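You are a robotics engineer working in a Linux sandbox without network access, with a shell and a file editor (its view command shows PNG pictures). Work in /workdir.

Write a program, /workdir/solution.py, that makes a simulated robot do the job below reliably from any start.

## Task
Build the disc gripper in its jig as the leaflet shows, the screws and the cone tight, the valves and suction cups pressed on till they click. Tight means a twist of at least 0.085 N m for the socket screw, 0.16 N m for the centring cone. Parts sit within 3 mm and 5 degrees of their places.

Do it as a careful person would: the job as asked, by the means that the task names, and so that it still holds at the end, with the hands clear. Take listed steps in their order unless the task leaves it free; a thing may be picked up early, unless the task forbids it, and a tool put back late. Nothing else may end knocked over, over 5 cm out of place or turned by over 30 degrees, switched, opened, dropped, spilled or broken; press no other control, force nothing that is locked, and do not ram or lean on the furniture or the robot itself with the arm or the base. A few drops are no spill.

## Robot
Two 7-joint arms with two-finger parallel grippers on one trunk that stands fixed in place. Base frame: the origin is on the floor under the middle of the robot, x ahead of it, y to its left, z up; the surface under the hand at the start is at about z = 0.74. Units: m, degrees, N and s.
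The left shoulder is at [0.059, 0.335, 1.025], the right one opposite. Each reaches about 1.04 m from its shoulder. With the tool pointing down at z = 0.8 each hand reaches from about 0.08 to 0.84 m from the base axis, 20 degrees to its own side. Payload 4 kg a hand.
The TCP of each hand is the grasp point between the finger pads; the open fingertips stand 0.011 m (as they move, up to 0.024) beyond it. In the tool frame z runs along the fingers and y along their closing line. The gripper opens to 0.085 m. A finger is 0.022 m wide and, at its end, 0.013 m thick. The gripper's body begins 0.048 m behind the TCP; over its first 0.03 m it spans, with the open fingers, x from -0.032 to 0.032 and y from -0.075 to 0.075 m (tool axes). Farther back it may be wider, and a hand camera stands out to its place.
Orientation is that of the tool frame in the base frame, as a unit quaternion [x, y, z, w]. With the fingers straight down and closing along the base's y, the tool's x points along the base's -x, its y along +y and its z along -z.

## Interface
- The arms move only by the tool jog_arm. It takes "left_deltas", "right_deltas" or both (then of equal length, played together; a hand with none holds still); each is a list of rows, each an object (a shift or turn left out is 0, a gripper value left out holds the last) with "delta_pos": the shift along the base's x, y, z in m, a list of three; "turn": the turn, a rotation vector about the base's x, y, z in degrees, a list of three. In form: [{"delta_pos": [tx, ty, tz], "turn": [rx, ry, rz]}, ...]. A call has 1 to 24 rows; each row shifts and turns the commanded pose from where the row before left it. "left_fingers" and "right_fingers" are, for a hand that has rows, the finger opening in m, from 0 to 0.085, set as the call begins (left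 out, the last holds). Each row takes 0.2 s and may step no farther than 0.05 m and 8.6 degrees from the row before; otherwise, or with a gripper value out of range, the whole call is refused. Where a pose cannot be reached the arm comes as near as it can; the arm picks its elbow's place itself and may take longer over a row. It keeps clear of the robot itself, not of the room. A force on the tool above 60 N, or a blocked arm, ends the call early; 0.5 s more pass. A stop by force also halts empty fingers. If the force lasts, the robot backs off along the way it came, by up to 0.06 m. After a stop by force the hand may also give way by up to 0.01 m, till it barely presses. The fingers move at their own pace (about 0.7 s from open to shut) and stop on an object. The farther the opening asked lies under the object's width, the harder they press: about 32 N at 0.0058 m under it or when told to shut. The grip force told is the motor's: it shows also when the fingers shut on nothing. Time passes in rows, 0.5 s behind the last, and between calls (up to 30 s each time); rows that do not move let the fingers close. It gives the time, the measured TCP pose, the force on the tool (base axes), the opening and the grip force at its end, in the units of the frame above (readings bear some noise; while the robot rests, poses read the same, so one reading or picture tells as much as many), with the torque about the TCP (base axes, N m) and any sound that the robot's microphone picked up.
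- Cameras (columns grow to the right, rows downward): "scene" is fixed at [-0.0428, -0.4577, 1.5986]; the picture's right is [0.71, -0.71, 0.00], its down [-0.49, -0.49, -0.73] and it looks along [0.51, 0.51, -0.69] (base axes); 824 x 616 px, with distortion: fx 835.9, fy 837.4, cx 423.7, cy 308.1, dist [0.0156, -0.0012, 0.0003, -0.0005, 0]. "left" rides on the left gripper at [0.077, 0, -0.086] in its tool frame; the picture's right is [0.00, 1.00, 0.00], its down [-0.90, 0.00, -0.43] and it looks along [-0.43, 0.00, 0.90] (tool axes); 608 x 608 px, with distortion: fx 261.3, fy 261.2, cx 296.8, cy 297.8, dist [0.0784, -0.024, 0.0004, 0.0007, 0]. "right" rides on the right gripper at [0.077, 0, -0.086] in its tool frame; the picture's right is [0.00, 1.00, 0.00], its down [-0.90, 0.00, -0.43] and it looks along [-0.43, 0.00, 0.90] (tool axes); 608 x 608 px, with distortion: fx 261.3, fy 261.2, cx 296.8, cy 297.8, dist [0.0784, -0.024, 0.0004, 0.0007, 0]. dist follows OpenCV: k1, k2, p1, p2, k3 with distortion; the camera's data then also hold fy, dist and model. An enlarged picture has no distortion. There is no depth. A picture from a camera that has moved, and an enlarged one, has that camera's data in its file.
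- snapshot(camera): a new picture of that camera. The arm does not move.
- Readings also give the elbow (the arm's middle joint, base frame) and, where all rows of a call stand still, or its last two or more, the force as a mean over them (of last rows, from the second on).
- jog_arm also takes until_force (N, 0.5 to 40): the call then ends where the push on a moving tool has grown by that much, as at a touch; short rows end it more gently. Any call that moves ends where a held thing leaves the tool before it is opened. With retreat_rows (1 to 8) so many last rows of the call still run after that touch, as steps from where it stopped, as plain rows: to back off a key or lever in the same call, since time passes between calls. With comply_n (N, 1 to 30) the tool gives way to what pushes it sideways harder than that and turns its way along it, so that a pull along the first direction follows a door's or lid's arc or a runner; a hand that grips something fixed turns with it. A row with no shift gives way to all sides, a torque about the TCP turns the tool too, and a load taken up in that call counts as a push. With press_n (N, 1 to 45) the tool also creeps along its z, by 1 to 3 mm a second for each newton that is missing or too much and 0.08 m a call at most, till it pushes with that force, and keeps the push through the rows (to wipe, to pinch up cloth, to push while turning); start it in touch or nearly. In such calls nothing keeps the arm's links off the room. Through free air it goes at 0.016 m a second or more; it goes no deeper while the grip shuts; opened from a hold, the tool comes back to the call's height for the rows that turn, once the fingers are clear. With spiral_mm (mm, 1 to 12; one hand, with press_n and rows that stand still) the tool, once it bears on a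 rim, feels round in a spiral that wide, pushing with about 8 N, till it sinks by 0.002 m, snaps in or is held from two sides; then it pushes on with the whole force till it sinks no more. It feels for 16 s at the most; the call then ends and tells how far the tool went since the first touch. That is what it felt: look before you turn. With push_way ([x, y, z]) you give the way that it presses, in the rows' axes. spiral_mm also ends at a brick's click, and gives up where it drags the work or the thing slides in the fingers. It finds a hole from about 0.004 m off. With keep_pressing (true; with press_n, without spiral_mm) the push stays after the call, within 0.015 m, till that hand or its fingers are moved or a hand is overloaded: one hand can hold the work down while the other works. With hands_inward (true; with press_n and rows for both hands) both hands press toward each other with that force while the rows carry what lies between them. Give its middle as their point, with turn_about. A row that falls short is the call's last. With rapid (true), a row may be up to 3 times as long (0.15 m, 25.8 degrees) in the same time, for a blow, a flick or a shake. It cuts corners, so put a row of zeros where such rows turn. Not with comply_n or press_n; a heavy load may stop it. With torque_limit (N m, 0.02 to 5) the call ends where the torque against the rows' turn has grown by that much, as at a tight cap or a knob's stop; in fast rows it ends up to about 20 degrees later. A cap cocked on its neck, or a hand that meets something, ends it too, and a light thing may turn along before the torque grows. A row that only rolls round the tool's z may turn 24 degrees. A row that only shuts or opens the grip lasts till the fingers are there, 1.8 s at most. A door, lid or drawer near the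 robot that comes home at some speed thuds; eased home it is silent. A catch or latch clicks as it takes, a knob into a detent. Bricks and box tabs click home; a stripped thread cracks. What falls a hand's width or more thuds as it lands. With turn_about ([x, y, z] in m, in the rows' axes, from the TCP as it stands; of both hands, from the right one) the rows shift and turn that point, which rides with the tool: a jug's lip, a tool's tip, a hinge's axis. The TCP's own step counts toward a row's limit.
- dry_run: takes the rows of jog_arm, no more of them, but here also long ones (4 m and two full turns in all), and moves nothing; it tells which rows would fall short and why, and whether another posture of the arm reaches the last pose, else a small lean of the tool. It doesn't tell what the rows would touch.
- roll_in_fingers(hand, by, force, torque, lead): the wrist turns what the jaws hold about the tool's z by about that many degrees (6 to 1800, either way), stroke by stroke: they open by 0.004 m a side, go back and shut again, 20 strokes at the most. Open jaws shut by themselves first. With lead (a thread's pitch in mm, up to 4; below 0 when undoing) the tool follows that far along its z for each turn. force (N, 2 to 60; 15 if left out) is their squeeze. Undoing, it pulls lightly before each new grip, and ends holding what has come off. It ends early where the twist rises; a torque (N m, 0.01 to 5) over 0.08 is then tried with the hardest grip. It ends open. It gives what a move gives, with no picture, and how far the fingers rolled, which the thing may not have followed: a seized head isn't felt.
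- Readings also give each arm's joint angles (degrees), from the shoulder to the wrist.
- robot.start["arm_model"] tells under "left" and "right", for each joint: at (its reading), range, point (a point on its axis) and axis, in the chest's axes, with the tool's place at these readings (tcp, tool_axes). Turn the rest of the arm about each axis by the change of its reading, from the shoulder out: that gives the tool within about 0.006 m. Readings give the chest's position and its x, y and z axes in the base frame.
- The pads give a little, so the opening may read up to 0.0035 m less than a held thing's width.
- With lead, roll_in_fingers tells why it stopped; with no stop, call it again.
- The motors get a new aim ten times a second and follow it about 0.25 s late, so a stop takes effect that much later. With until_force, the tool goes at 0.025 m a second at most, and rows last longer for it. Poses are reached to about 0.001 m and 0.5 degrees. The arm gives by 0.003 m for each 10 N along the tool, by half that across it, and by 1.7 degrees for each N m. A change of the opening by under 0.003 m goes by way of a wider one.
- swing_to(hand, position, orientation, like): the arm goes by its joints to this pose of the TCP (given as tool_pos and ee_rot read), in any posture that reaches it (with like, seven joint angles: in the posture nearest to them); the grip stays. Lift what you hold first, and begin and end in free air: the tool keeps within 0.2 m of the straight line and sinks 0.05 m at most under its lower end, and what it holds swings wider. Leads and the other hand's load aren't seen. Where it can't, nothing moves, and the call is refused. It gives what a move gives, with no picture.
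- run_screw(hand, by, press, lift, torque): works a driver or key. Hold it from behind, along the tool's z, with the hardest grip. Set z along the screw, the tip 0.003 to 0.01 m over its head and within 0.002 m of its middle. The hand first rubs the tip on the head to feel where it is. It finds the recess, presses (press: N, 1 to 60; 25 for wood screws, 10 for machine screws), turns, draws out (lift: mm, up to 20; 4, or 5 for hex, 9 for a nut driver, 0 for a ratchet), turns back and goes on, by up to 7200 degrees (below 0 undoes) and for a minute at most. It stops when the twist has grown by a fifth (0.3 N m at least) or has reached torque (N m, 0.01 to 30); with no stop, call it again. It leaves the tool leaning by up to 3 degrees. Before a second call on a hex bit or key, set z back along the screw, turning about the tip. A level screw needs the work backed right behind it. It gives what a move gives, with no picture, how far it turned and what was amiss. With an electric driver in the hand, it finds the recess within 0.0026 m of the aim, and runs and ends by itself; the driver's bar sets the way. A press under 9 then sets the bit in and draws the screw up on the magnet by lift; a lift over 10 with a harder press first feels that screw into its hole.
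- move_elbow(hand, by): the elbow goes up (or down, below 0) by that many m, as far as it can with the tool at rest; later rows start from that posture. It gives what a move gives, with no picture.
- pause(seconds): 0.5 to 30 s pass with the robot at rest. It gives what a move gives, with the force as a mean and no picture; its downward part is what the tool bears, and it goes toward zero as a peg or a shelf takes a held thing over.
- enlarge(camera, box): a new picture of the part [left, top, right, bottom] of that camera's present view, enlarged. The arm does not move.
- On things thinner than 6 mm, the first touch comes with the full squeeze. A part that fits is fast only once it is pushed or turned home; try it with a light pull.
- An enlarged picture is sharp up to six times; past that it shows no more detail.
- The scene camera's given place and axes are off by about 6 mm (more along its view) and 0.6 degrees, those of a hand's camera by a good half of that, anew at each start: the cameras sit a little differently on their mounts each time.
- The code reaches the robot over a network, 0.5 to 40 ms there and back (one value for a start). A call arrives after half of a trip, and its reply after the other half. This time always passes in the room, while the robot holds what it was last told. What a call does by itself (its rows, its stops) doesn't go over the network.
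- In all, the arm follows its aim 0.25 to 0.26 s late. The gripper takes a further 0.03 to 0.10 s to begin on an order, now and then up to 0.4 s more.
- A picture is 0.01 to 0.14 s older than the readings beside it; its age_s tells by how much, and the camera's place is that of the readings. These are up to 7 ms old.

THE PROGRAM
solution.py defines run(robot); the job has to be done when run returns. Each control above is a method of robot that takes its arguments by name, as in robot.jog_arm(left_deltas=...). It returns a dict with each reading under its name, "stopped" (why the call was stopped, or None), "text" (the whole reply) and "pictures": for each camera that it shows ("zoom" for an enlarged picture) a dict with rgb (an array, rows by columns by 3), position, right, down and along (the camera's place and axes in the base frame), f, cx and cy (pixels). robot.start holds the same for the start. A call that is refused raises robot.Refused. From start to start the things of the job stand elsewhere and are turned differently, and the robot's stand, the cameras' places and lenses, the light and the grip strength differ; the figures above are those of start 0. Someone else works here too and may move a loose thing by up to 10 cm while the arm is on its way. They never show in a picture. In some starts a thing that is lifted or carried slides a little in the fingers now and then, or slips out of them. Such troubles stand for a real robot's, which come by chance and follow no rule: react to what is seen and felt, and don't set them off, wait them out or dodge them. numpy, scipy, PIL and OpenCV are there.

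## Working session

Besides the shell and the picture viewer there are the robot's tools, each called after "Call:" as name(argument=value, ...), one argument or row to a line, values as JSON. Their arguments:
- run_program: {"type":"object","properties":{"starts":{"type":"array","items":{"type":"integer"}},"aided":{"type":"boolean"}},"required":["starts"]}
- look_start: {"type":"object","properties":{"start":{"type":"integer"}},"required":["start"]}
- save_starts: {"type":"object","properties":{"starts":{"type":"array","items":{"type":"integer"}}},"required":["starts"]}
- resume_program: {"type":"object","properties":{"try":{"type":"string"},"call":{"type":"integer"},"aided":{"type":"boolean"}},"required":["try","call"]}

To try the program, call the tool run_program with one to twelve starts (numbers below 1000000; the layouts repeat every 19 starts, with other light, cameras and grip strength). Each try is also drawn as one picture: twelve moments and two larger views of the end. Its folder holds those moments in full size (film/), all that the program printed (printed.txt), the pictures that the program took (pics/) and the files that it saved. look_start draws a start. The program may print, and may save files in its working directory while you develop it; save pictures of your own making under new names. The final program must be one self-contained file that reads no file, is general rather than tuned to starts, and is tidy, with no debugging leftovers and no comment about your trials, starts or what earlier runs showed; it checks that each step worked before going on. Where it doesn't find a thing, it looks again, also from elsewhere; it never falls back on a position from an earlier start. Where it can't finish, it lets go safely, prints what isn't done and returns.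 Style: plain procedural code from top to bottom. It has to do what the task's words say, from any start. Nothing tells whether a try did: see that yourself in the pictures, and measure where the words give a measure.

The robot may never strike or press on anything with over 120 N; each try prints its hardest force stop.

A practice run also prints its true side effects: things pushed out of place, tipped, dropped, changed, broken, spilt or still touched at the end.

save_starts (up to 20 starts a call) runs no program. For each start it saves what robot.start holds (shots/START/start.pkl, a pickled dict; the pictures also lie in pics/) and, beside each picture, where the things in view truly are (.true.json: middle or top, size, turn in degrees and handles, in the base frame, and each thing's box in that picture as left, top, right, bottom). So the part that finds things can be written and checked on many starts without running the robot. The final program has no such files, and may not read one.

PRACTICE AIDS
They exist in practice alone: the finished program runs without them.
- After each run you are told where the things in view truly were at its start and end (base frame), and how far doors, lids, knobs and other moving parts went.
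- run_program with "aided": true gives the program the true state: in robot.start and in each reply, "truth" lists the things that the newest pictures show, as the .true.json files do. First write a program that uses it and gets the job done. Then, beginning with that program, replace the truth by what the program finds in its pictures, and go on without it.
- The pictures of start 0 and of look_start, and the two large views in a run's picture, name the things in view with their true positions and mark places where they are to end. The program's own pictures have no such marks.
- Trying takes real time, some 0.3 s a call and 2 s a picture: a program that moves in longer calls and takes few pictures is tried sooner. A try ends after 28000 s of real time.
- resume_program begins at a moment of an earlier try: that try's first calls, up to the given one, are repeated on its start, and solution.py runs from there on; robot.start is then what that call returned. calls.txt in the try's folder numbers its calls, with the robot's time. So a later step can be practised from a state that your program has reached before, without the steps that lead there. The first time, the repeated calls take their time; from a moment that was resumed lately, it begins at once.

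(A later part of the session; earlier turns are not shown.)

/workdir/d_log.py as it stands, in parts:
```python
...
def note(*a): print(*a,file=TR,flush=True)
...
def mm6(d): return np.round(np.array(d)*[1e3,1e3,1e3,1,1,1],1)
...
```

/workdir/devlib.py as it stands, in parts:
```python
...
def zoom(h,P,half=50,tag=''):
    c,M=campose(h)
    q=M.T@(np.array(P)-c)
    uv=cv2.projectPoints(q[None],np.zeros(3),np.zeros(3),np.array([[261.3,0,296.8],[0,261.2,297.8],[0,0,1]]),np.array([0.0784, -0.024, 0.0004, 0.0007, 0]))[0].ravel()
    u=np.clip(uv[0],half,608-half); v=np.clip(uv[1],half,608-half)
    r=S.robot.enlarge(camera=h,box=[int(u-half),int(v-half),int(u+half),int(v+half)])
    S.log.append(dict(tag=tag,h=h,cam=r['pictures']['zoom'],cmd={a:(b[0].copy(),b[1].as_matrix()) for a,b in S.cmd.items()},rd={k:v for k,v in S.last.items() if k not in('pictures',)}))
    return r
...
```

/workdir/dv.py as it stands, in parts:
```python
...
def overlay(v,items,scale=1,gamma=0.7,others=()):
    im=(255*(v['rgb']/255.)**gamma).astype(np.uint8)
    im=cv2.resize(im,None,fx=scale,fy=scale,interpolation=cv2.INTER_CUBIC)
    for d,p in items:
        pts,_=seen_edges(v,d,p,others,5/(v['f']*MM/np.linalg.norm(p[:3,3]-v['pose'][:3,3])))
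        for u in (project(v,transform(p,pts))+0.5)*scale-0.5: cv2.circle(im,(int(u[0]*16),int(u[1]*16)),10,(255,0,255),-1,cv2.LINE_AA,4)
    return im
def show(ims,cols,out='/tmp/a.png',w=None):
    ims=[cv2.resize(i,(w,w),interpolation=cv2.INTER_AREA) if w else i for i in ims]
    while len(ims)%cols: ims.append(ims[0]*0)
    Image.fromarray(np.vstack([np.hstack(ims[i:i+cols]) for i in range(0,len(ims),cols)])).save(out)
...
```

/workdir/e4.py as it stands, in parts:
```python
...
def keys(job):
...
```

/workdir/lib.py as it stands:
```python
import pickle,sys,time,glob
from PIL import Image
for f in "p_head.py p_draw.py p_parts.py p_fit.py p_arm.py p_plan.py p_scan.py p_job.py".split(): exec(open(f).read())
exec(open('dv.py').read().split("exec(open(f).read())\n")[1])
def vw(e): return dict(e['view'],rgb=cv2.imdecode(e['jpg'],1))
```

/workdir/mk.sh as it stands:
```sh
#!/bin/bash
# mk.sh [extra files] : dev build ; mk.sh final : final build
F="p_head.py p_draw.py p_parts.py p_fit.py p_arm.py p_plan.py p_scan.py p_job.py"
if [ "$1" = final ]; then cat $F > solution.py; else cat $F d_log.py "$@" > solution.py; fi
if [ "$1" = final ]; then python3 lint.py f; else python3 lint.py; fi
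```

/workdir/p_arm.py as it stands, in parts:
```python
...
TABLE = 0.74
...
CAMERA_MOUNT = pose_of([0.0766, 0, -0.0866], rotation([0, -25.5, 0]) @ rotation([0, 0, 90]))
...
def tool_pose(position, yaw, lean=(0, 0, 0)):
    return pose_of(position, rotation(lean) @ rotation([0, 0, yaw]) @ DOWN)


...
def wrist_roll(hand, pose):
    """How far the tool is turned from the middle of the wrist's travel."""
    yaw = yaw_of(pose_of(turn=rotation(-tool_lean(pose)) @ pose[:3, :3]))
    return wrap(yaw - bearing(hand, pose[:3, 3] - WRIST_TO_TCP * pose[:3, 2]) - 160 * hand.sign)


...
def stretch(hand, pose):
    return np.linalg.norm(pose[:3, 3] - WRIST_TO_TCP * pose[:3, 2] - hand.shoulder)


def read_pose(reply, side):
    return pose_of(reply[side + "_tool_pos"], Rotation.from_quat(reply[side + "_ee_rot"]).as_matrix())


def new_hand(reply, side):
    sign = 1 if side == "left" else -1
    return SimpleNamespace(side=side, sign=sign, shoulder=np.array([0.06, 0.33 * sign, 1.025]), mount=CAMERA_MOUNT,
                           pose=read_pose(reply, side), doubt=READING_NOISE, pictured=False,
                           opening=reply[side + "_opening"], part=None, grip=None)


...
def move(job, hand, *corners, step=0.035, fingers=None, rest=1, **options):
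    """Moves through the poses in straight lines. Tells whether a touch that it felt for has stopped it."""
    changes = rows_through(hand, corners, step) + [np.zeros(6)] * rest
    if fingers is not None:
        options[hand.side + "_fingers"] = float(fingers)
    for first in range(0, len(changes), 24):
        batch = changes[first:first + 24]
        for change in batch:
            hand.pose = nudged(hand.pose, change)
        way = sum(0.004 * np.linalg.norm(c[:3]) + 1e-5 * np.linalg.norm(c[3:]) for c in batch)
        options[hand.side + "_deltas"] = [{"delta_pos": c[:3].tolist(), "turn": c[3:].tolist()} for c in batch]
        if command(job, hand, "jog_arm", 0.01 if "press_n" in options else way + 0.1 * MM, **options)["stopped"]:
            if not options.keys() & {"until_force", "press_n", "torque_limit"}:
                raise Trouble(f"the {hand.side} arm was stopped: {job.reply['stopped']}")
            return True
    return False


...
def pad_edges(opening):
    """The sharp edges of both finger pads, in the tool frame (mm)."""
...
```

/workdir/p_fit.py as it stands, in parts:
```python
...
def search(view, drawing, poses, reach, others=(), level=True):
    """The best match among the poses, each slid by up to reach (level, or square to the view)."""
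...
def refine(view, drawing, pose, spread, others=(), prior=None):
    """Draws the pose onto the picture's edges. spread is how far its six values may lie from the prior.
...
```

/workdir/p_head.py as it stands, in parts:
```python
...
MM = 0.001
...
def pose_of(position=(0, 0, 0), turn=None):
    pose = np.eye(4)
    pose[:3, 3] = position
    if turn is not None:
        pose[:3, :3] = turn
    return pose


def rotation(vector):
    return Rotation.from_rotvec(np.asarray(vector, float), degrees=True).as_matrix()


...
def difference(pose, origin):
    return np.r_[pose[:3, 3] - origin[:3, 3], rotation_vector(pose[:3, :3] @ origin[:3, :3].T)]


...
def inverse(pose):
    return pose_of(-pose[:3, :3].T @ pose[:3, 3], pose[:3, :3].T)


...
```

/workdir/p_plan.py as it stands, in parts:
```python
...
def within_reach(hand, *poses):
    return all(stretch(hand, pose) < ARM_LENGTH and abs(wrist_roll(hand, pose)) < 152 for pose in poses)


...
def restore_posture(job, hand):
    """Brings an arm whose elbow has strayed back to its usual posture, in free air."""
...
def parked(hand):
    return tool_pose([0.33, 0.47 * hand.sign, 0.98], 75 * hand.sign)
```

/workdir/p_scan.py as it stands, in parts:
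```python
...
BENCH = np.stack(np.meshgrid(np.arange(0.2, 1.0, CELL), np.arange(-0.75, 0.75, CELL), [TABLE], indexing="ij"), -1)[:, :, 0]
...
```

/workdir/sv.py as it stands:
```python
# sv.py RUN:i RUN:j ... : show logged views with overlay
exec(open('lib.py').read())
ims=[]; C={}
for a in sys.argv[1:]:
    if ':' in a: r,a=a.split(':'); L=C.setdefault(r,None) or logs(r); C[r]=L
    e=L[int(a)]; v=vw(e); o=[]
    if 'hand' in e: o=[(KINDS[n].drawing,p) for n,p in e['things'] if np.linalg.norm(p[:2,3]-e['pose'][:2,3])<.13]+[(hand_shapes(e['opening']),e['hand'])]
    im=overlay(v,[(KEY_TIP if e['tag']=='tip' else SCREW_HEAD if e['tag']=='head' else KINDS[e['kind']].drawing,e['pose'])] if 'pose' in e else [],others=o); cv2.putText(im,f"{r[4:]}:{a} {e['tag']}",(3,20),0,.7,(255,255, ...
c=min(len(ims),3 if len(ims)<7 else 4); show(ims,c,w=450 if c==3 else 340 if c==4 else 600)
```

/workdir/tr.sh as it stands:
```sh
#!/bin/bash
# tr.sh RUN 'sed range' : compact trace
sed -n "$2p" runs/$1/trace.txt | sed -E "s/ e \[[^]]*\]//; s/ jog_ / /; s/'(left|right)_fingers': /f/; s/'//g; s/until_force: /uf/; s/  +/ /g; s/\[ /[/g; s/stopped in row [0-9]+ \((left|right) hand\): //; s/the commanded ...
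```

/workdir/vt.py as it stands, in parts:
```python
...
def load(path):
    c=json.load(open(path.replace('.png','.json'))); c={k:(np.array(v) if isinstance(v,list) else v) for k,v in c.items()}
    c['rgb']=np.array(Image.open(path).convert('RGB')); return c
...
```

```bash
cd /workdir && n=$(grep -n "does not click" runs/028_start60/trace.txt | head -1 | cut -d: -f1); W=190 ./tr.sh 028_start60 "$((n-22)),$((n+6))"; python3 - <<'E'
import pickle
s=pickle.load(open('shots/0/start.pkl','rb'))
for h in ('left','right'):
    m=s['arm_model'][h]
    print(h,[ (j['range']) for j in m['joints']] if 'joints' in m else m)
E
```

```text
#366 1037.0 l [535. -111.4 874.9] y15 F [0.3, 0.0, 0.1] o 0.0229 0.1 
 measure valve 96 [0.9 1.1 -0.3 0. 0. 0. ] [536.2 -111.5 810.6] 0.96 
== valve (left, 50.0, 5.3, 0) 0.7
#368 1044.6 l {f0.0278} [512.1 163.7 895.9] y183 F [0.5, 0.1, 0.2] o 0.0282 0.0 
#369 1047.3 l {f0.0278} [506.9 231.8 813.6] y225 F [-0.2, 0.5, 0.3] o 0.0282 0.1 
 measure valve 97 [0.8 1.3 0.7 -0.1 -0.1 0. ] [505.6 233.9 740. ] 0.88 
#371 1048.3 l [505.6 233.9 813.6] y225 F [-0.8, 0.0, 0.1] o 0.0282 0.0 
#372 1050.6 l {uf6} [505.6 233.9 769. ] y225 F [-0.8, 0.5, 0.6] o 0.0282 0.1 
#373 1052.7 l {uf3} [505.8 234. 763.6] y225 F [-0.6, -0.4, 0.3] o 0.0282 0.0 [TOUCH]
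#374 1053.4 l [505.8 234. 769.2] y225 F [0.3, -0.4, 0.2] o 0.0282 0.0 
#375 1055.3 l {f0.0} [505.8 234. 769.2] y225 F [-0.6, 0.1, 0.4] o 0.0135 24.4 
#376 1057.1 l [505.8 234. 814.2] y225 F [0.0, 0.4, -0.5] o 0.0135 24.8 
#377 1063.1 l [558.5 -89.5 896.9] y225 F [-0.8, -1.4, 2.6] o 0.0141 25.4 
 grip valve 98 [0. 0. 13.4 -0.1 0.1 0. ] [-0.5 0. 43.3] 0.92 
 measure plate 99 [1.5 1.9 1.3 -0.1 0.2 0.1] [568.5 -78.7 803.9] 0.83 
#380 1071.3 l [600. -46.3 869.7] y225 F [0.5, -0.2, 0.4] o 0.0141 24.8 
#381 1074.3 l {uf4} [600.2 -46.6 850.3] y225 F [-0.2, -0.4, 0.1] o 0.0141 24.9 
 depth [0. 0. -4. 0. -0. -0.]
#382 1076.4 l {press_n: 12} [601.6 -47.3 845.2] y225 F [-1.3, -0.3, 11.6] o 0.0141 25.0 
#383 1078.5 l {press_n: 20} [602.2 -49.1 845.3] y225 F [-3.1, 0.5, 19.0] o 0.0141 24.3 
#384 1080.6 l {press_n: 30} [603.4 -49.5 841. ] y225 F [-3.2, 1.3, 29.5] o 0.0141 24.8 
#385 1082.7 l {press_n: 40} [604.1 -49. 834. ] y225 F [-6.7, 6.1, 40.8] o 0.0138 25.0 
!! TROUBLE the valve does not click home
 depth [3.9 -2.4 -20.3 -1. -0.4 0. ]
#386 1084.7 l [599.6 -45.3 845. ] y225 F [0.4, 0.4, -0.4] o 0.0138 25.0 
#387 1088.1 l [561.8 -86.3 910.7] y225 F [-0.1, -0.2, 0.5] o 0.0138 24.6 
 grip valve 100 [0. 0. 0. 0. 0. 0.] [-3.4 2. 54.4] 0.4 UNSEEN
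!! TROUBLE the valve has shifted in the fingers
#389 1091.2 l [561.8 -86.3 955.7] y225 F [-0.4, 0.0, 0.7] o 0.0138 25.3 Traceback (most recent call last):
  File "<stdin>", line 4, in <module>
KeyError: 'arm_model'
```

```bash
cd /workdir && grep -h "^== " runs/02[3-8]*/trace.txt | awk '{print $2,$4,$5,$6}' | tr -d ',)' | awk '$2<2 || $3<1' | sort | uniq -c | sort -k3 -n | head -40
```

```text
      9 valve -9.0 26.0 24
      9 valve -9.0 3.4 24
      1 valve -8.1 3.4 24
      1 valve -8.1 38.4 24
      7 valve -7.0 3.4 24
      7 valve -7.0 38.4 24
      2 valve -6.9 3.4 24
      2 valve -6.9 38.4 24
      1 cone -2.0 9.5 0
     10 spring -1.3 2.8 24
     10 spring -1.3 41.5 24
      1 cone -1.1 10.2 0
      1 cone 0.1  
      1 screw 1.8 3.6 12
```

```bash
cd /workdir && python3 sv.py 028_start60:97 98 100 94 028_start61:109 112; grep -h "{'left_fingers': 0.0}\|{'right_fingers': 0.0}" runs/028*/trace.txt | grep -o " o 0.01[0-9]*" | sort | uniq -c; python3 - <<'E'
import pickle
s=pickle.load(open('/workdir/shots/0/start.pkl','rb')); print(s.keys())
E
```

```text
      2  o 0.01
      2  o 0.0101
      1  o 0.0102
      1  o 0.0103
      1  o 0.013
      2  o 0.0131
      3  o 0.0132
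      1  o 0.0133
      2  o 0.0134
      2  o 0.0135
      1  o 0.0137
      3  o 0.0138
      1  o 0.0139
      3  o 0.014
      2  o 0.0141
      2  o 0.0142
      1  o 0.0143
      3  o 0.0144
      4  o 0.0145
      3  o 0.0146
      4  o 0.0147
      5  o 0.0148
      6  o 0.0149
      1  o 0.015
      1  o 0.0153
      1  o 0.0154
      1  o 0.0156
      2  o 0.0157
      1  o 0.0158
      1  o 0.0159
      3  o 0.016
      1  o 0.0161
dict_keys(['stopped', 'text', 't', 'left_tool_pos', 'left_ee_rot', 'left_force', 'left_wrist_torque', 'left_opening', 'left_grasp_force', 'left_joint angles', 'left_elbow', 'right_tool_pos', 'right_ee_rot', 'right_force', 'right_wrist_torque', 'right_opening', 'right_grasp_force', 'right_joint angles', 'right_elbow', 'chest position', 'chest axes', 'pictures'])
```

View /tmp/a.png

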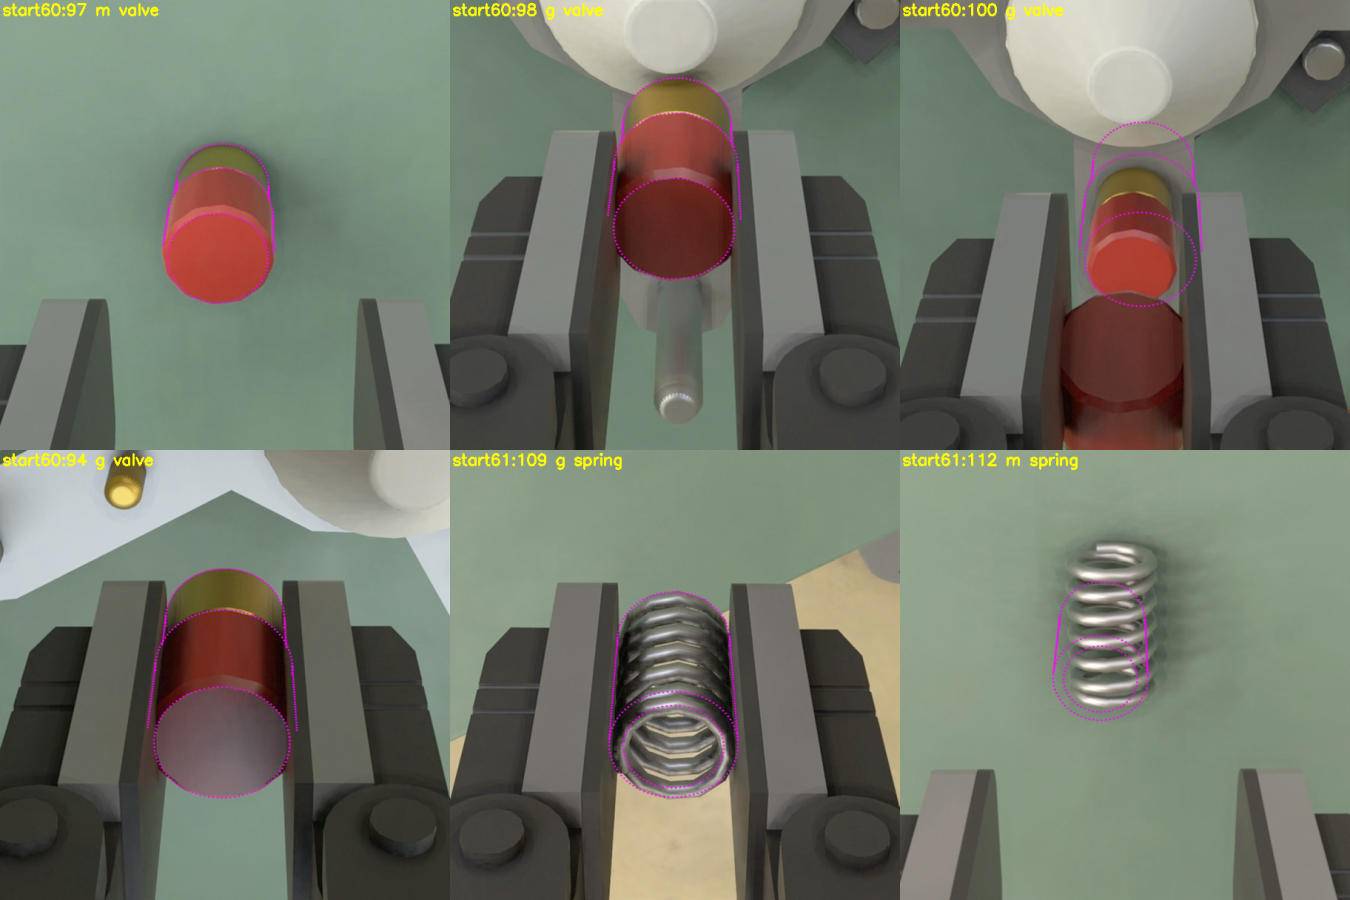

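```bash
cd /workdir && cat > x_lean.py <<'E'
def run(robot):
    job = SimpleNamespace(robot=robot, reply=robot.start, things=[], wall=np.zeros((0, 3)), ground=np.zeros(BENCH.shape[:2], bool), last_seen=np.array([0.55, 0, TABLE]), hands=[new_hand(robot.start, side) for side in ("left", "right")])
    pickle.dump(robot.start['arm_model'],open('model.pkl','wb'))
    for hand in job.hands: move(job, hand, parked(hand), fingers=0.03)
    hand=job.hands[0]; first=True; out=[]
    for pos in [(0.36,0.05),(0.45,0.25),(0.55,0.0),(0.62,-0.1),(0.62,0.3)]:
        for yaw in range(0,330,45):
            base=tool_pose([*pos,0.9],yaw)
            if not within_reach(hand,base): continue
            for lean in (55,-40):
                p=base@pose_of(turn=rotation([0,lean,0]))
                if not within_reach(hand,p): continue
                try:
                    move(job,hand,base)
                    if np.abs(difference(hand.pose,base)[:3]).max()>.005 or np.abs(difference(hand.pose,base)[3:]).max()>2: restore_posture(job,hand); move(job,hand,base); note('RESTORED')
                    q0=job.reply['left_joint angles']; t0=job.reply['t']
                    c=difference(p,hand.pose); d=robot.dry_run(left_deltas=[{"delta_pos": c[:3].tolist(), "turn": c[3:].tolist()}])
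                    if first: print(d); first=False
                    move(job,hand,p); m=mm6(difference(read_pose(job.reply,'left'),p))
                    note('L',pos,yaw,lean,'cam z',round(p[2,0],2),'str',round(stretch(hand,p),2),'roll',round(wrist_roll(hand,p)),'miss',np.abs(m[:3]).max(),np.abs(m[3:]).max(),'dt',round(job.reply['t']-t0,1),np.round(q0).astype(int),np.round(job.reply['left_joint angles']).astype(int),d['text'][:150].replace('\n',' '))
                except Trouble as e: note('L',pos,yaw,lean,e)
E
./mk.sh x_lean.py
```

```text
build ok
```

Call:
run_program(
  starts=[3],
)

```text
start 3: the program ran to its end; ended at 257 s after 138 calls; force stops 0; side effects: none; picture: runs/029_start3/film.png
truly, at the start (base frame, m): wrist block middle [0.636, -0.101, 0.765], turned 17.0 degrees; cross plate middle [0.612, 0.221, 0.759], turned 91.0 degrees; coil spring middle [0.727, -0.108, 0.751], turned -129.0 degrees; coil spring middle [0.634, -0.19, 0.751], turned -137.0 degrees; coil spring middle [0.62, -0.282, 0.751], turned 90.0 degrees; coil spring middle [0.517, -0.47, 0.751], turned 159.0 degrees; socket screw middle [0.688, -0.27, 0.775], turned -90.0 degrees; socket screw middle [0.688, -0.31, 0.775], turned -90.0 degrees; centring cone middle [0.545, -0.16, 0.764], turned 80.0 degrees; red air valve middle [0.505, 0.233, 0.752], turned -22.0 degrees; red air valve middle [0.613, 0.121, 0.752], turned 45.0 degrees; red air valve middle [0.461, 0.174, 0.752], turned 143.0 degrees; red air valve middle [0.469, 0.012, 0.752], turned 133.0 degrees; suction cup middle [0.509, -0.404, 0.751], turned -101.0 degrees; suction cup middle [0.496, -0.237, 0.751], turned 41.0 degrees; suction cup middle [0.6, 0.024, 0.751],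 turned 81.0 degrees
truly, at the end (base frame, m): wrist block middle [0.636, -0.101, 0.765], turned 17.0 degrees; cross plate middle [0.612, 0.221, 0.759], turned 91.0 degrees; coil spring middle [0.727, -0.108, 0.751], turned -129.0 degrees; coil spring middle [0.634, -0.19, 0.751], turned -137.0 degrees; coil spring middle [0.62, -0.282, 0.751], turned 90.0 degrees; coil spring middle [0.517, -0.47, 0.751], turned 159.0 degrees; socket screw middle [0.688, -0.27, 0.775], turned -90.0 degrees; socket screw middle [0.688, -0.31, 0.775], turned -90.0 degrees; centring cone middle [0.545, -0.16, 0.764], turned 80.0 degrees; red air valve middle [0.505, 0.233, 0.752], turned -22.0 degrees; red air valve middle [0.613, 0.121, 0.752], turned 45.0 degrees; red air valve middle [0.461, 0.174, 0.752], turned 143.0 degrees; red air valve middle [0.469, 0.012, 0.752], turned 133.0 degrees; suction cup middle [0.509, -0.404, 0.751], turned -101.0 degrees; suction cup middle [0.496, -0.237, 0.751], turned 41.0 degrees; suction cup middle [0.6, 0.024, 0.751], turned 81.0 degrees
{'stopped': None, 'text': 'every row is in reach', 'every row is in reach': '', 'pictures': {}}
```

```bash
cd /workdir && grep "^L\|RESTORED" runs/029_start3/trace.txt | sed -E 's/every row is in reach/ok/; s/  +/ /g' | cut -c1-230; python3 -c "
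import pickle;m=pickle.load(open('runs/029_start3/model.pkl','rb'));print(m['left']);print([j['range'] for j in m['right']['joints']])"
```

```text
L (0.36, 0.05) 0 55 cam z 0.82 str 0.62 roll -133 miss 1.4 0.2 dt 2.3 [ 20 28 -33 105 18 52 119] [ 11 64 -38 64 -1 104 137] ok
L (0.36, 0.05) 0 -40 cam z -0.64 str 0.32 roll -90 miss 0.5 0.1 dt 2.4 [ 19 28 -33 105 18 53 120] [ 75 21 7 132 75 36 45] ok
L (0.36, 0.05) 45 55 cam z 0.82 str 0.49 roll -103 miss 1.1 0.2 dt 2.4 [ 36 24 -9 106 5 51 88] [ -6 49 -28 97 -29 70 134] ok
L (0.36, 0.05) 45 -40 cam z -0.64 str 0.46 roll -46 miss 1.4 0.1 dt 1.9 [ 36 24 -10 106 6 50 86] [ 73 35 6 103 37 65 44] ok
L (0.36, 0.05) 90 55 cam z 0.82 str 0.31 roll -65 miss 0.3 0.2 dt 2.5 [ 44 24 1 106 0 50 48] [-38 55 -66 132 -44 8 124] ok
L (0.36, 0.05) 90 -40 cam z -0.64 str 0.58 roll -12 miss 0.6 0.3 dt 2.1 [ 44 24 1 106 -1 50 48] [62 46 8 78 16 90 30] ok
L (0.36, 0.05) 135 55 cam z 0.82 str 0.17 roll 15 miss 0.3 10.7 dt 2.2 [ 52 24 13 106 -6 51 8] [ 14 18 -33 145 -21 -22 26] left hand would fall short: row 1 (row 1: joint 4 at its end (1 is at the shoulder); short by 0.0 m and 15.
L (0.36, 0.05) 135 -40 cam z -0.64 str 0.62 roll 19 miss 0.9 0.3 dt 1.9 [ 61 25 25 106 -14 52 16] [ 54 53 23 67 -11 103 13] ok
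L (0.36, 0.05) 180 55 cam z 0.82 str 0.29 roll 101 miss 0.9 0.2 dt 6.3 [ 69 26 37 107 -19 53 -24] [ 55 37 -34 136 92 74 -164] ok
L (0.36, 0.05) 180 -40 cam z -0.64 str 0.58 roll 49 miss 0.9 0.2 dt 2.2 [ 1 43 -69 105 44 65 -85] [ 0 67 -70 75 25 95 -65] ok
L (0.36, 0.05) 225 55 cam z 0.82 str 0.48 roll 140 miss 1.4 0.2 dt 2.3 [ 6 35 -55 105 34 58 -120] [ 56 48 -29 99 58 92 -159] ok
L (0.36, 0.05) 225 -40 cam z -0.64 str 0.48 roll 83 miss 1.1 0.4 dt 2.2 [ 7 35 -55 105 34 58 -120] [-21 58 -70 100 16 59 -92] ok
L (0.45, 0.25) 0 -40 cam z -0.64 str 0.24 roll -137 miss 0.9 0.2 dt 2.0 [ -32 73 -106 107 69 99 101] [ -29 64 -100 145 102 93 61] ok
L (0.45, 0.25) 45 55 cam z 0.82 str 0.58 roll -125 miss 0.4 0.2 dt 2.3 [ -33 69 -102 107 67 94 58] [ -39 93 -103 75 40 105 86] ok
L (0.45, 0.25) 45 -40 cam z -0.64 str 0.35 roll -73 miss 1.0 0.0 dt 1.9 [-34 66 -98 107 65 90 60] [ -6 53 -77 124 81 97 26] ok
L (0.45, 0.25) 90 55 cam z 0.82 str 0.43 roll -94 miss 1.0 0.2 dt 2.4 [-35 60 -92 107 61 84 19] [ -63 98 -106 109 53 69 48] ok
L (0.45, 0.25) 90 -40 cam z -0.64 str 0.49 roll -34 miss 0.3 0.2 dt 1.9 [-35 60 -92 107 60 83 20] [ 1 55 -63 96 61 104 10] ok
L (0.45, 0.25) 135 55 cam z 0.82 str 0.24 roll -50 miss 0.7 0.1 dt 3.0 [-34 46 -77 107 49 69 -15] [-73 71 -85 144 130 27 -58] ok
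L (0.45, 0.25) 135 -40 cam z -0.64 str 0.59 roll -2 miss 1.4 0.2 dt 2.1 [ 24 22 16 109 172 -50 -139] [ 44 53 43 76 171 -94 -138] ok
L (0.45, 0.25) 180 55 cam z 0.82 str 0.17 roll 50 miss 1.6 18.7 dt 2.4 [ 58 37 71 110 140 -63 -150] [ 80 30 83 145 70 -26 -85] left hand would fall short: row 1 (row 1: joint 4 at its end (1 is at the shoulder); short by 0.0 m and
L (0.45, 0.25) 180 -40 cam z -0.64 str 0.6 roll 28 miss 1.4 0.3 dt 2.1 [ 59 39 74 110 138 -64 -148] [ 34 61 59 71 146 -111 -156] ok
L (0.45, 0.25) 225 55 cam z 0.82 str 0.34 roll 116 miss 2.0 6.4 dt 2.3 [ 62 59 98 110 121 -86 -176] [ 64 119 162 127 101 -117 -176] left hand would fall short: row 1 (row 1: joint 6, 7 at its end (1 is at the shoulder); short by 0
L (0.45, 0.25) 225 -40 cam z -0.64 str 0.55 roll 58 miss 1.3 0.3 dt 2.0 [ 54 84 123 110 109 -118 -162] [ 29 63 75 86 122 -118 -174] ok
RESTORED
L (0.45, 0.25) 270 55 cam z 0.82 str 0.52 roll 151 miss 0.7 0.3 dt 2.3 [ 19 22 10 109 -5 49 -97] [ 55 48 23 93 27 78 -138] ok
L (0.45, 0.25) 270 -40 cam z -0.64 str 0.42 roll 93 miss 0.5 0.2 dt 2.2 [ 18 22 9 108 -4 50 -97] [-22 31 -7 112 -42 58 -45] ok
L (0.55, 0.0) 0 -40 cam z -0.64 str 0.45 roll -111 miss 0.8 0.1 dt 2.0 [ 13 53 -47 65 37 76 123] [ 36 35 -18 105 78 40 68] ok
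L (0.55, 0.0) 45 55 cam z 0.82 str 0.69 roll -102 miss 0.4 0.3 dt 2.4 [ 19 49 -33 65 26 73 85] [ -1 75 -52 41 -2 94 107] ok
L (0.55, 0.0) 45 -40 cam z -0.64 str 0.6 roll -62 miss 1.1 0.2 dt 2.1 [ 19 49 -32 65 25 72 86] [ 47 50 -13 72 51 76 58] ok
L (0.55, 0.0) 90 55 cam z 0.82 str 0.5 roll -61 miss 0.6 0.3 dt 2.3 [ 23 47 -22 66 17 70 45] [-24 63 -60 94 -6 30 86] ok
L (0.55, 0.0) 135 55 cam z 0.82 str 0.35 roll 1 miss 0.6 0.2 dt 2.7 [30 45 -9 66 7 69 6] [ 6 38 -26 125 8 -32 15] ok
L (0.55, 0.0) 180 55 cam z 0.82 str 0.41 roll 74 miss 0.7 0.3 dt 2.4 [ 38 45 8 66 -6 69 -30] [ 93 54 63 116 15 -4 -75] ok
L (0.55, 0.0) 225 55 cam z 0.82 str 0.6 roll 124 miss 1.3 0.2 dt 2.3 [ 43 46 19 66 -14 70 -70] [ 80 62 46 73 17 64 -105] ok
L (0.55, 0.0) 225 -40 cam z -0.64 str 0.67 roll 82 miss 0.8 0.2 dt 1.9 [ 42 45 18 67 -14 70 -70] [ 17 60 2 49 -36 93 -56] ok
L (0.55, 0.0) 270 -40 cam z -0.64 str 0.52 roll 125 miss 1.2 0.3 dt 2.1 [ 47 46 27 66 -20 72 -111] [ 17 40 3 91 -55 52 -67] ok
L (0.62, 0.3) 45 -40 cam z -0.64 str 0.47 roll -93 miss 1.1 0.4 dt 2.1 [-10 44 -24 73 18 67 120] [ 25 35 5 103 58 41 68] ok
L (0.62, 0.3) 90 55 cam z 0.82 str 0.61 roll -92 miss 0.2 0.1 dt 2.3 [ -4 42 -12 74 9 66 81] [-38 61 -36 69 -23 73 115] ok
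L (0.62, 0.3) 90 -40 cam z -0.64 str 0.62 roll -48 miss 1.6 0.1 dt 2.1 [ -3 42 -12 74 8 65 81] [25 51 5 67 33 80 58] ok
L (0.62, 0.3) 135 55 cam z 0.82 str 0.41 roll -46 miss 1.4 0.2 dt 2.3 [ 2 41 -2 74 1 65 41] [-59 57 -60 112 -31 7 101] ok
L (0.62, 0.3) 180 55 cam z 0.82 str 0.31 roll 26 miss 0.9 0.1 dt 2.9 [ 15 42 22 74 -16 67 8] [ -4 33 -12 132 -14 -41 13] ok
L (0.62, 0.3) 225 55 cam z 0.82 str 0.44 roll 94 miss 1.1 0.3 dt 2.3 [ 20 43 33 76 -24 68 -30] [ 69 60 69 110 -8 15 -66] ok
L (0.62, 0.3) 225 -40 cam z -0.64 str 0.72 roll 56 miss 1.8 0.4 dt 2.2 [ 20 43 31 76 -22 67 -32] [ -7 70 11 26 -33 117 -38] ok
L (0.62, 0.3) 270 55 cam z 0.82 str 0.63 roll 137 miss 0.5 0.1 dt 2.3 [ 20 43 32 75 -23 69 -76] [ 48 67 53 64 6 79 -105] ok
L (0.62, 0.3) 270 -40 cam z -0.64 str 0.6 roll 93 miss 0.4 0.2 dt 2.2 [ 20 43 31 76 -22 67 -77] [-10 49 13 73 -48 81 -52] ok
{'at': [9.9, 23.35, -31.1, 81.9, 12.08, 78.08, 138.59], 'range': [[-175.0, 175.0], [-126.0, 126.0], [-175.0, 175.0], [2.0, 145.0], [-175.0, 175.0], [-117.0, 117.0], [-175.0, 175.0]], 'point': [[0.06, 0.33, -0.1284], [0.0609, 0.3353, 0.0], [0.1442, 0.3272, 0.1932], [0.2224, 0.3081, 0.3876], [0.3714, 0.1683, 0.3458], [0.449, 0.0996, 0.3239], [0.4489, 0.0995, 0.1565]], 'axis': [[0.0, 0.0, -1.0], [0.1719, 0.9851, 0.0], [0.3904, -0.0681, 0.9181], [0.6143, 0.762, -0.2047], [0.7338, -0.6471, -0.2067], [0.6614, 0.75, 0.0], [-0.0001, 0.0001, -1.0]], 'slides': [False, False, False, False, False, False, False], 'tcp': [0.4489, 0.0995, 0.0144], 'tool_axes': [[-1.0, 0.0, 0.0001], [0.0, 1.0, 0.0001], [-0.0001, 0.0001, -1.0]]}Traceback (most recent call last):
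  File "<string>", line 2, in <module>
    import pickle;m=pickle.load(open('runs/029_start3/model.pkl','rb'));print(m['left']);print([j['range'] for j in m['right']['joints']])
                                                                                                                    ~~~~~~~~~~^^^^^^^^^^
KeyError: 'joints'
```

```bash
cd /workdir
mkdir -p bak5 && cp p_*.py d_log.py bak5/ && grep -h "calib" runs/02[5-8]*/trace.txt | awk '{$1=$1};1' | cut -c1-70 | paste - - | column -t | cut -c1-170 | tail -22; grep -h "measure jig" runs/028*/trace.txt | sed -E 's/.*\] \[//' | tr '\n' ';'; grep -h "measure rack" runs/028*/trace.txt | sed -E 's/.*\] \[//' | tr '\n' ';'
```

```text
568.5 -29.3 738.5] 0.74 ; 467.8 -128.4  741.9] 0.73 ;567.8 -79.  738. ] 0.68 ;517.5  69.9 739.4] 0.72 ;567.9 121.  741.4] 0.8 ;467.4  21.3 740.4] 0.78 ;617.  -79.6 739.2] 0.78 ;517.3  19.6 737.3] 0.75 ;517.6  20.2 735.7] 0.59 ;517.6  19.6 736.3] 0.71 ;567.5 -30.8 734.8] 0.78 ;565.9 -28.9 734.6] 0.67 ;467.5  20.9 741.4] 0.74 ;466.6  70.9 740.8] 0.74 ; 688.3 -325.1  741.4] 0.82 ; 688.2 -324.5  739.9] 0.81 ; 588.6 -424.8  739.6] 0.78 ; 687.9 -375.3  739.2] 0.83 ; 638.5 -224.6  738.6] 0.8 ; 687.8 -174.7  740.6] 0.8 ; 588.2 -274.5  739. ] 0.82 ; 687.4 -324.6  739. ] 0.8 ; 589.  -275.2  739.8] 0.82 ; 588.3 -225.5  740.6] 0.79 ;bash: column: command not found
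```

```bash
cd /workdir && ls runs/028_start66/pics | head -5; grep -n "measure" runs/028_start66/trace.txt | head -8 | cut -c1-120; python3 - <<'E'
exec(open('lib.py').read())
import json
ims=[]
for r in ('028_start66','028_start65'):
  for f in sorted(glob.glob(f'runs/{r}/pics/*zoom.png'))[:2]:
    j=json.load(open(f[:-4]+'.json')); v=dict(rgb=np.array(Image.open(f).convert('RGB')),f=j['f'],centre=np.array([j['cx'],j['cy']]),pose=CAMERA_MOUNT)
    pads=pad_edges(30.26)
    for lo,hi in((-9,10),(-20,-8),(-3,4)):
        depths=[pose_of(CAMERA_MOUNT[:3,2]*d*MM) for d in range(lo,hi)]
        s,sh=refine(v,pads,search(v,pads,depths,0.009,level=False),[0.003]*3+[0.5]*3)
        print(r,f[-12:],round(sh,2),np.round(difference(inverse(s)@CAMERA_MOUNT,CAMERA_MOUNT)*[1e3,1e3,1e3,1,1,1],1))
        if lo==-9: ims.append(overlay(v,[(pads,s)]))
show(ims,4,w=380)
E
```

```text
000_left.json
000_left.png
000_right.json
000_right.png
000_scene.json
32:  measure block 11 [ 3.6 -1.6 -4.3 -0.1  0.1  0.5] [471.1 159.2 735.7] 0.94 
39:  measure jig 13 [ 0.4 -2.4 -5.2 -0.1  0.1 -0.1] [567.5 -30.8 734.8] 0.78 
42:#41 107.4 l jog_ {'press_n': 8, 'spiral_mm': 4} [567.  -29.  801.2] y240 e [-0.   0.  -0.1] F [-0.3, 0.1, -1.1] T [-0
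46:  measure block 14 [ 0.4  1.7  4.9  0.1 -0.1 -0.4] [568.  -29.1 764.7] 0.92 
48:  measure jig 15 [-1.7  1.9 -0.2  0.1  0.1  0.1] [565.9 -28.9 734.6] 0.67 
49:  measure block 16 [-0.1 -0.1  1.1  0.  -0.3 -0.4] [565.9 -28.9 760.7] 0.97 
54:  measure plate 17 [ 3.1  2.  -3.4  0.  -0.1  0. ] [600.9 162.  736.6] 0.92 
61:  measure block 19 [ 1.9 -0.1  3.8  0.  -0.1 -0. ] [567.8 -29.  764.5] 0.9 
028_start66 003_zoom.png 0.97 [ 0.8  1.1 -9.5 -0.2 -0.3  0. ]
028_start66 003_zoom.png 0.45 [-8.  -3.2  7.8 -0.2 -0.1 -1.9]
028_start66 003_zoom.png 0.74 [ 0.5  1.1 -4.9 -0.2 -0.1  0. ]
028_start66 007_zoom.png 0.98 [ 1.6  0.9 -0.7  0.   0.3 -0.2]
028_start66 007_zoom.png 0.69 [ 1.9  0.9  8.4  0.   0.1 -0.1]
028_start66 007_zoom.png 0.98 [ 1.6  0.9 -0.7  0.   0.3 -0.2]
028_start65 003_zoom.png 0.97 [ 3.7 -1.  -3.9  0.  -0.2  0.1]
028_start65 003_zoom.png 0.38 [-5.3  0.7  8.6  0.1  0.2 -0.5]
028_start65 003_zoom.png 0.97 [ 3.7 -1.  -3.9  0.  -0.2  0.1]
028_start65 007_zoom.png 0.98 [-0.8 -0.4  3.7 -0.3  0.6  0.2]
028_start65 007_zoom.png 0.82 [-0.4 -0.3 10.5 -0.3  0.3  0.2]
028_start65 007_zoom.png 0.98 [-0.8 -0.4  3.7 -0.3  0.6  0.2]
```

```bash
cd /workdir && for r in runs/02[5-8]*; do echo -n "${r#runs/} "; grep -B1 "calib" $r/trace.txt | sed -E 's/^#.* o ([0-9.]+) .*/o\1/; s/calib True//; s/  +/ /g' | grep -v "^--" | tr '\n' ' '; grep -m1 "measure block" $r/trace.txt | sed -E 's/.*\] \[//' | tr '\n' ' ';  grep -m1 "== block" $r/trace.txt | cut -c11-17; done | cut -c1-200; W=150 ./tr.sh 028_start66 32,62
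```

```text
025_start39 o0.0301  0.97 [-6.2 1.2 6.8 0.4 -0.1 -0.4] o0.0303  0.97 [-0.5 -0. 2.3 0.1 -0. 0. ] 540.8  95.2 739.5] 0.89  'left',
025_start41 o0.0299  0.98 [-1.4 0.3 -0.5 0.3 -0.3 0.1] o0.0306  0.99 [-1.1 1.2 4.3 -0.2 0. 0.3]  635.7 -100.2  739.4] 0.94  'right'
025_start42 o0.0301  0.97 [ 2.2 -2. 3.2 0.1 -0.3 0.1] o0.0299  0.98 [ 4.3 1.6 0.2 -0.1 -0.4 -0.2] 410.5  78.3 739.7] 0.94  'left',
025_start44 o0.0301  0.98 [-0.3 2.9 2.5 -0.2 -0.6 0.6] o0.03  0.98 [ 3.9 3.1 0.1 0.1 -0.2 -0.3] 391.  127.3 738.9] 0.91  'left',
025_start46 o0.0301  0.98 [ 6.1 -2.1 1.8 0.1 -0.1 0.5] o0.0299  0.97 [ 1.4 -2.8 -3.7 -0.3 -0.4 -0. ] 573.7 142.  740.2] 0.92  'left',
025_start47 o0.0297  0.97 [ 2.4 -1.9 1.3 -0.1 -0.1 -0.3] o0.0298  0.97 [ 0.7 -0.9 0.1 0.1 -0.3 0.1] 470.8 160.7 740.1] 0.92  'left',
026_start42 o0.0301  0.97 [ 2.2 -2. 3.2 0.1 -0.3 0.1] o0.0299  0.97 [ 4.2 1.6 0.1 -0.1 -0.4 -0.2] 026_start44 o0.0301  0.98 [-0.3 2.9 2.5 -0.2 -0.6 0.6] o0.03  0.98 [ 3.8 3.1 0.1 0.1 -0.2 -0.3] 027_st
028_start59 o0.0302  0.98 [ 6.8 -2. -2.2 0.2 -0.4 0.1] o0.0301  0.97 [-1.4 1.7 -5.6 -0.1 -0.2 0.1] 378.2  34.8 739.5] 0.96  'left',
028_start60 o0.0299  0.98 [-1.3 2.7 -4.6 -0.2 0. 0. ] o0.0302  0.99 [-0.1 -0.9 3.6 -0.2 0.4 -0.1]  636.3 -100.2  739.1] 0.93  'right'
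028_start61 o0.0301  0.97 [ 2.1 0.6 -5.7 -0. -0.5 0.2] o0.0306  0.99 [ 2.9 -0.4 -4.3 0.2 -0.4 -0.2] 411.2  78.  740. ] 0.94  'left',
028_start62 o0.0301  0.97 [-0.1 -1.6 -0.6 -0.3 -0.1 -0.1] o0.0298  0.98 [ 0.3 -2.3 1.6 0.1 0.2 -0.3] 731.2 128.2 739.6] 0.91  'left',
028_start63 o0.03  0.98 [ 0.5 0.4 0. 0.2 -0.2 -0.6] o0.03  0.99 [-0.6 -1.4 1.3 0. -0.1 0.2] 390.8 127.1 739.6] 0.96  'left',
028_start64 o0.0304  0.98 [-1.7 0.7 -0. 0.1 -0.5 -0.2] o0.0302  0.99 [-4.6 -1.8 2.2 -0.2 -0.6 0.3] 605.7 344.4 740. ] 0.94  'left',
028_start65 o0.0299  0.97 [ 3.9 -1. -3.7 0. -0.3 0.1] o0.0305  0.98 [-0.7 -0.4 3.9 -0.3 0.5 0.2] 572.7 141.7 738.9] 0.92  'left',
028_start66 o0.0301  0.97 [ 1. 1.1 -9.4 -0.2 -0.4 0. ] o0.0305  0.98 [ 1.8 0.9 -0.5 0. 0.2 -0.2] 471.1 159.2 735.7] 0.94  'left',
028_start67 o0.0301  0.96 [ 3. 3.8 -0.8 -0.4 -0.4 -0.1] o0.0298  0.98 [ 1.5 -3. 6. 0.2 0.3 -0. ] 475.7 162.5 740. ] 0.95  'left',
028_start68 o0.0301  0.97 [ 0. -0.3 -4.1 0. -0.3 -0. ] o0.0299  0.97 [ 0. -3.6 0.8 0.1 -0.1 0.1] 543.8 -11.7 739.4] 0.95  'left',
 measure block 11 [3.6 -1.6 -4.3 -0.1 0.1 0.5] [471.1 159.2 735.7] 0.94 
#32 78.2 l [470.4 159.2 825.2] y272 F [-0.3, 0.3, 0.7] o 0.069 0.0 
#33 80.7 l {uf6} [470.7 158.8 776.2] y272 F [-0.1, -0.1, 0.0] o 0.069 0.0 
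#34 82.4 l {f0.0} [470.7 158.8 776.2] y272 F [0.1, -0.3, 0.8] o 0.0554 27.8 
#35 84.1 l [470.7 158.8 821.2] y272 F [0.5, -0.6, -2.3] o 0.0554 27.8 
#36 88.0 l [548.5 -58. 860.9] y240 F [0.6, -0.3, -2.4] o 0.0554 27.8 
 grip block 12 [0.9 0.1 -5.6 -0.3 -0.3 0.5] [0.9 0.1 35.4] 0.9 
 measure jig 13 [0.4 -2.4 -5.2 -0.1 0.1 -0.1] [567.5 -30.8 734.8] 0.78 
#39 94.6 l [567.7 -31.1 821.4] y241 F [0.0, 0.3, -1.5] o 0.0554 27.6 
#40 97.0 l {uf8} [567.3 -31.6 813.6] y241 F [-1.8, 0.9, -2.6] o 0.0554 27.7 [TOUCH]
#41 107.4 l {press_n: 8, spiral_mm: 4} [567. -29. 801.2] y240 F [-0.3, 0.1, -1.1] o 0.0554 27.2 [went: [-0.0008, 0.001, 0.0004], it sank and bears aga
 depth [-0.3 2.6 5.9 -0.7 -1.3 -0.5]
#42 109.1 l {f0.064} [567. -29. 801.1] y240 F [-0.1, 0.5, -0.1] o 0.0641 0.0 
#43 110.8 l [567. -29. 846.1] y240 F [-0.5, 0.2, 0.0] o 0.0641 0.0 
 measure block 14 [0.4 1.7 4.9 0.1 -0.1 -0.4] [568. -29.1 764.7] 0.92 
#45 114.1 l [567.6 -29.4 860. ] y190 F [0.4, 0.6, -0.2] o 0.0641 0.0 
 measure jig 15 [-1.7 1.9 -0.2 0.1 0.1 0.1] [565.9 -28.9 734.6] 0.67 
 measure block 16 [-0.1 -0.1 1.1 0. -0.3 -0.4] [565.9 -28.9 760.7] 0.97 
CHECKPOINT plate 47
== plate (left, 50.0, 28.0, 0) 0.1
#48 123.2 l {f0.081} [599.6 156.5 829.3] y9 F [1.0, -0.3, -0.4] o 0.0814 0.1 
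#49 124.3 l {f0.081} [601. 160. 808.5] y5 F [0.2, 0.1, -0.2] o 0.0814 0.0 
 measure plate 17 [3.1 2. -3.4 0. -0.1 0. ] [600.9 162. 736.6] 0.92 
#51 127.5 l [599.1 160.2 808.7] y5 F [-0.4, -0.6, 0.4] o 0.0814 0.0 
#52 130.2 l {uf6} [601.6 162. 756.4] y5 F [0.3, -0.3, -0.5] o 0.0814 0.1 
#53 132.1 l {f0.0} [601.6 162. 756.4] y5 F [0.0, 1.1, 1.6] o 0.0681 28.0 
#54 133.8 l [601.6 162. 801.4] y5 F [0.1, 0.0, -0.8] o 0.0681 27.7 
#55 137.2 l [604.5 -28.9 872.7] y-0 F [0.2, 0.4, -2.4] o 0.0681 27.4 
 grip plate 18 [2.2 -0.1 -3.4 0. -0.2 0.2] [2.2 -0.1 16.1] 0.9 
 measure block 19 [1.9 -0.1 3.8 0. -0.1 -0. ] [567.8 -29. 764.5] 0.9 
#58 144.2 l [569.2 -29.2 838.4] y-0 F [-0.7, 0.1, -1.2] o 0.0681 27.8 
```

```bash
cd /workdir && sed -n '28,62p' runs/028_start66/trace.txt | grep -v "^  scan" | sed -E 's/ F \[.*//' | cut -c1-140; python3 sv.py 028_start66:11 13 14 15 16 17
```

```text
== block ('left', 29.0, 6.9, 0) 0.3
#28 70.1 r jog_  [ 329.9 -469.   981.1] y-75 e [-0.   0.1  0.1]
#29 75.5 l jog_ {'left_fingers': 0.069} [458.8 180.  833.4] y260 e [-0.   0.  -0.1]
#30 76.6 l jog_ {'left_fingers': 0.069} [467.6 161.5 824. ] y272 e [0.5 0.1 0.1]
  measure block 11 [ 3.6 -1.6 -4.3 -0.1  0.1  0.5] [471.1 159.2 735.7] 0.94 
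#32 78.2 l jog_  [470.4 159.2 825.2] y272 e [-0.  0.  0.]
#33 80.7 l jog_ {'until_force': 6} [470.7 158.8 776.2] y272 e [-0.3 -0.3 -0.4]
#34 82.4 l jog_ {'left_fingers': 0.0} [470.7 158.8 776.2] y272 e [-0.4 -0.4 -0.4]
#35 84.1 l jog_  [470.7 158.8 821.2] y272 e [1.1 0.2 0.7]
#36 88.0 l jog_  [548.5 -58.  860.9] y240 e [-0.3  0.2 -0. ]
  grip block 12 [ 0.9  0.1 -5.6 -0.3 -0.3  0.5] [ 0.9  0.1 35.4] 0.9 
  measure jig 13 [ 0.4 -2.4 -5.2 -0.1  0.1 -0.1] [567.5 -30.8 734.8] 0.78 
#39 94.6 l jog_  [567.7 -31.1 821.4] y241 e [0.4 0.5 1.7]
#40 97.0 l jog_ {'until_force': 8} [567.3 -31.6 813.6] y241 e [0.4 0.2 0. ]
#41 107.4 l jog_ {'press_n': 8, 'spiral_mm': 4} [567.  -29.  801.2] y240 e [-0.   0.  -0.1]
  depth [-0.3  2.6  5.9 -0.7 -1.3 -0.5]
#42 109.1 l jog_ {'left_fingers': 0.064} [567.  -29.  801.1] y240 e [-0.1  0.  -0. ]
#43 110.8 l jog_  [567.  -29.  846.1] y240 e [-1.3 -1.   1.2]
  measure block 14 [ 0.4  1.7  4.9  0.1 -0.1 -0.4] [568.  -29.1 764.7] 0.92 
#45 114.1 l jog_  [567.6 -29.4 860. ] y190 e [ 0.4 -0.2 -0.7]
  measure jig 15 [-1.7  1.9 -0.2  0.1  0.1  0.1] [565.9 -28.9 734.6] 0.67 
  measure block 16 [-0.1 -0.1  1.1  0.  -0.3 -0.4] [565.9 -28.9 760.7] 0.97 
CHECKPOINT plate 47
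== plate ('left', 50.0, 28.0, 0) 0.1
#48 123.2 l jog_ {'left_fingers': 0.081} [599.6 156.5 829.3] y9 e [0. 0. 0.]
#49 124.3 l jog_ {'left_fingers': 0.081} [601.  160.  808.5] y5 e [ 0.7 -0.4 -0.5]
  measure plate 17 [ 3.1  2.  -3.4  0.  -0.1  0. ] [600.9 162.  736.6] 0.92 
#51 127.5 l jog_  [599.1 160.2 808.7] y5 e [-0. -0.  0.]
#52 130.2 l jog_ {'until_force': 6} [601.6 162.  756.4] y5 e [0.7 0.  0.2]
#53 132.1 l jog_ {'left_fingers': 0.0} [601.6 162.  756.4] y5 e [-0.3  0.2 -0.3]
#54 133.8 l jog_  [601.6 162.  801.4] y5 e [-1.5  0.1  0.8]
#55 137.2 l jog_  [604.5 -28.9 872.7] y-0 e [-0.5  0.1 -0.1]
  grip plate 18 [ 2.2 -0.1 -3.4  0.  -0.2  0.2] [ 2.2 -0.1 16.1] 0.9 
  measure block 19 [ 1.9 -0.1  3.8  0.  -0.1 -0. ] [567.8 -29.  764.5] 0.9 
#58 144.2 l jog_  [569.2 -29.2 838.4] y-0 e [-0.6 -0.3 -0.3]
```

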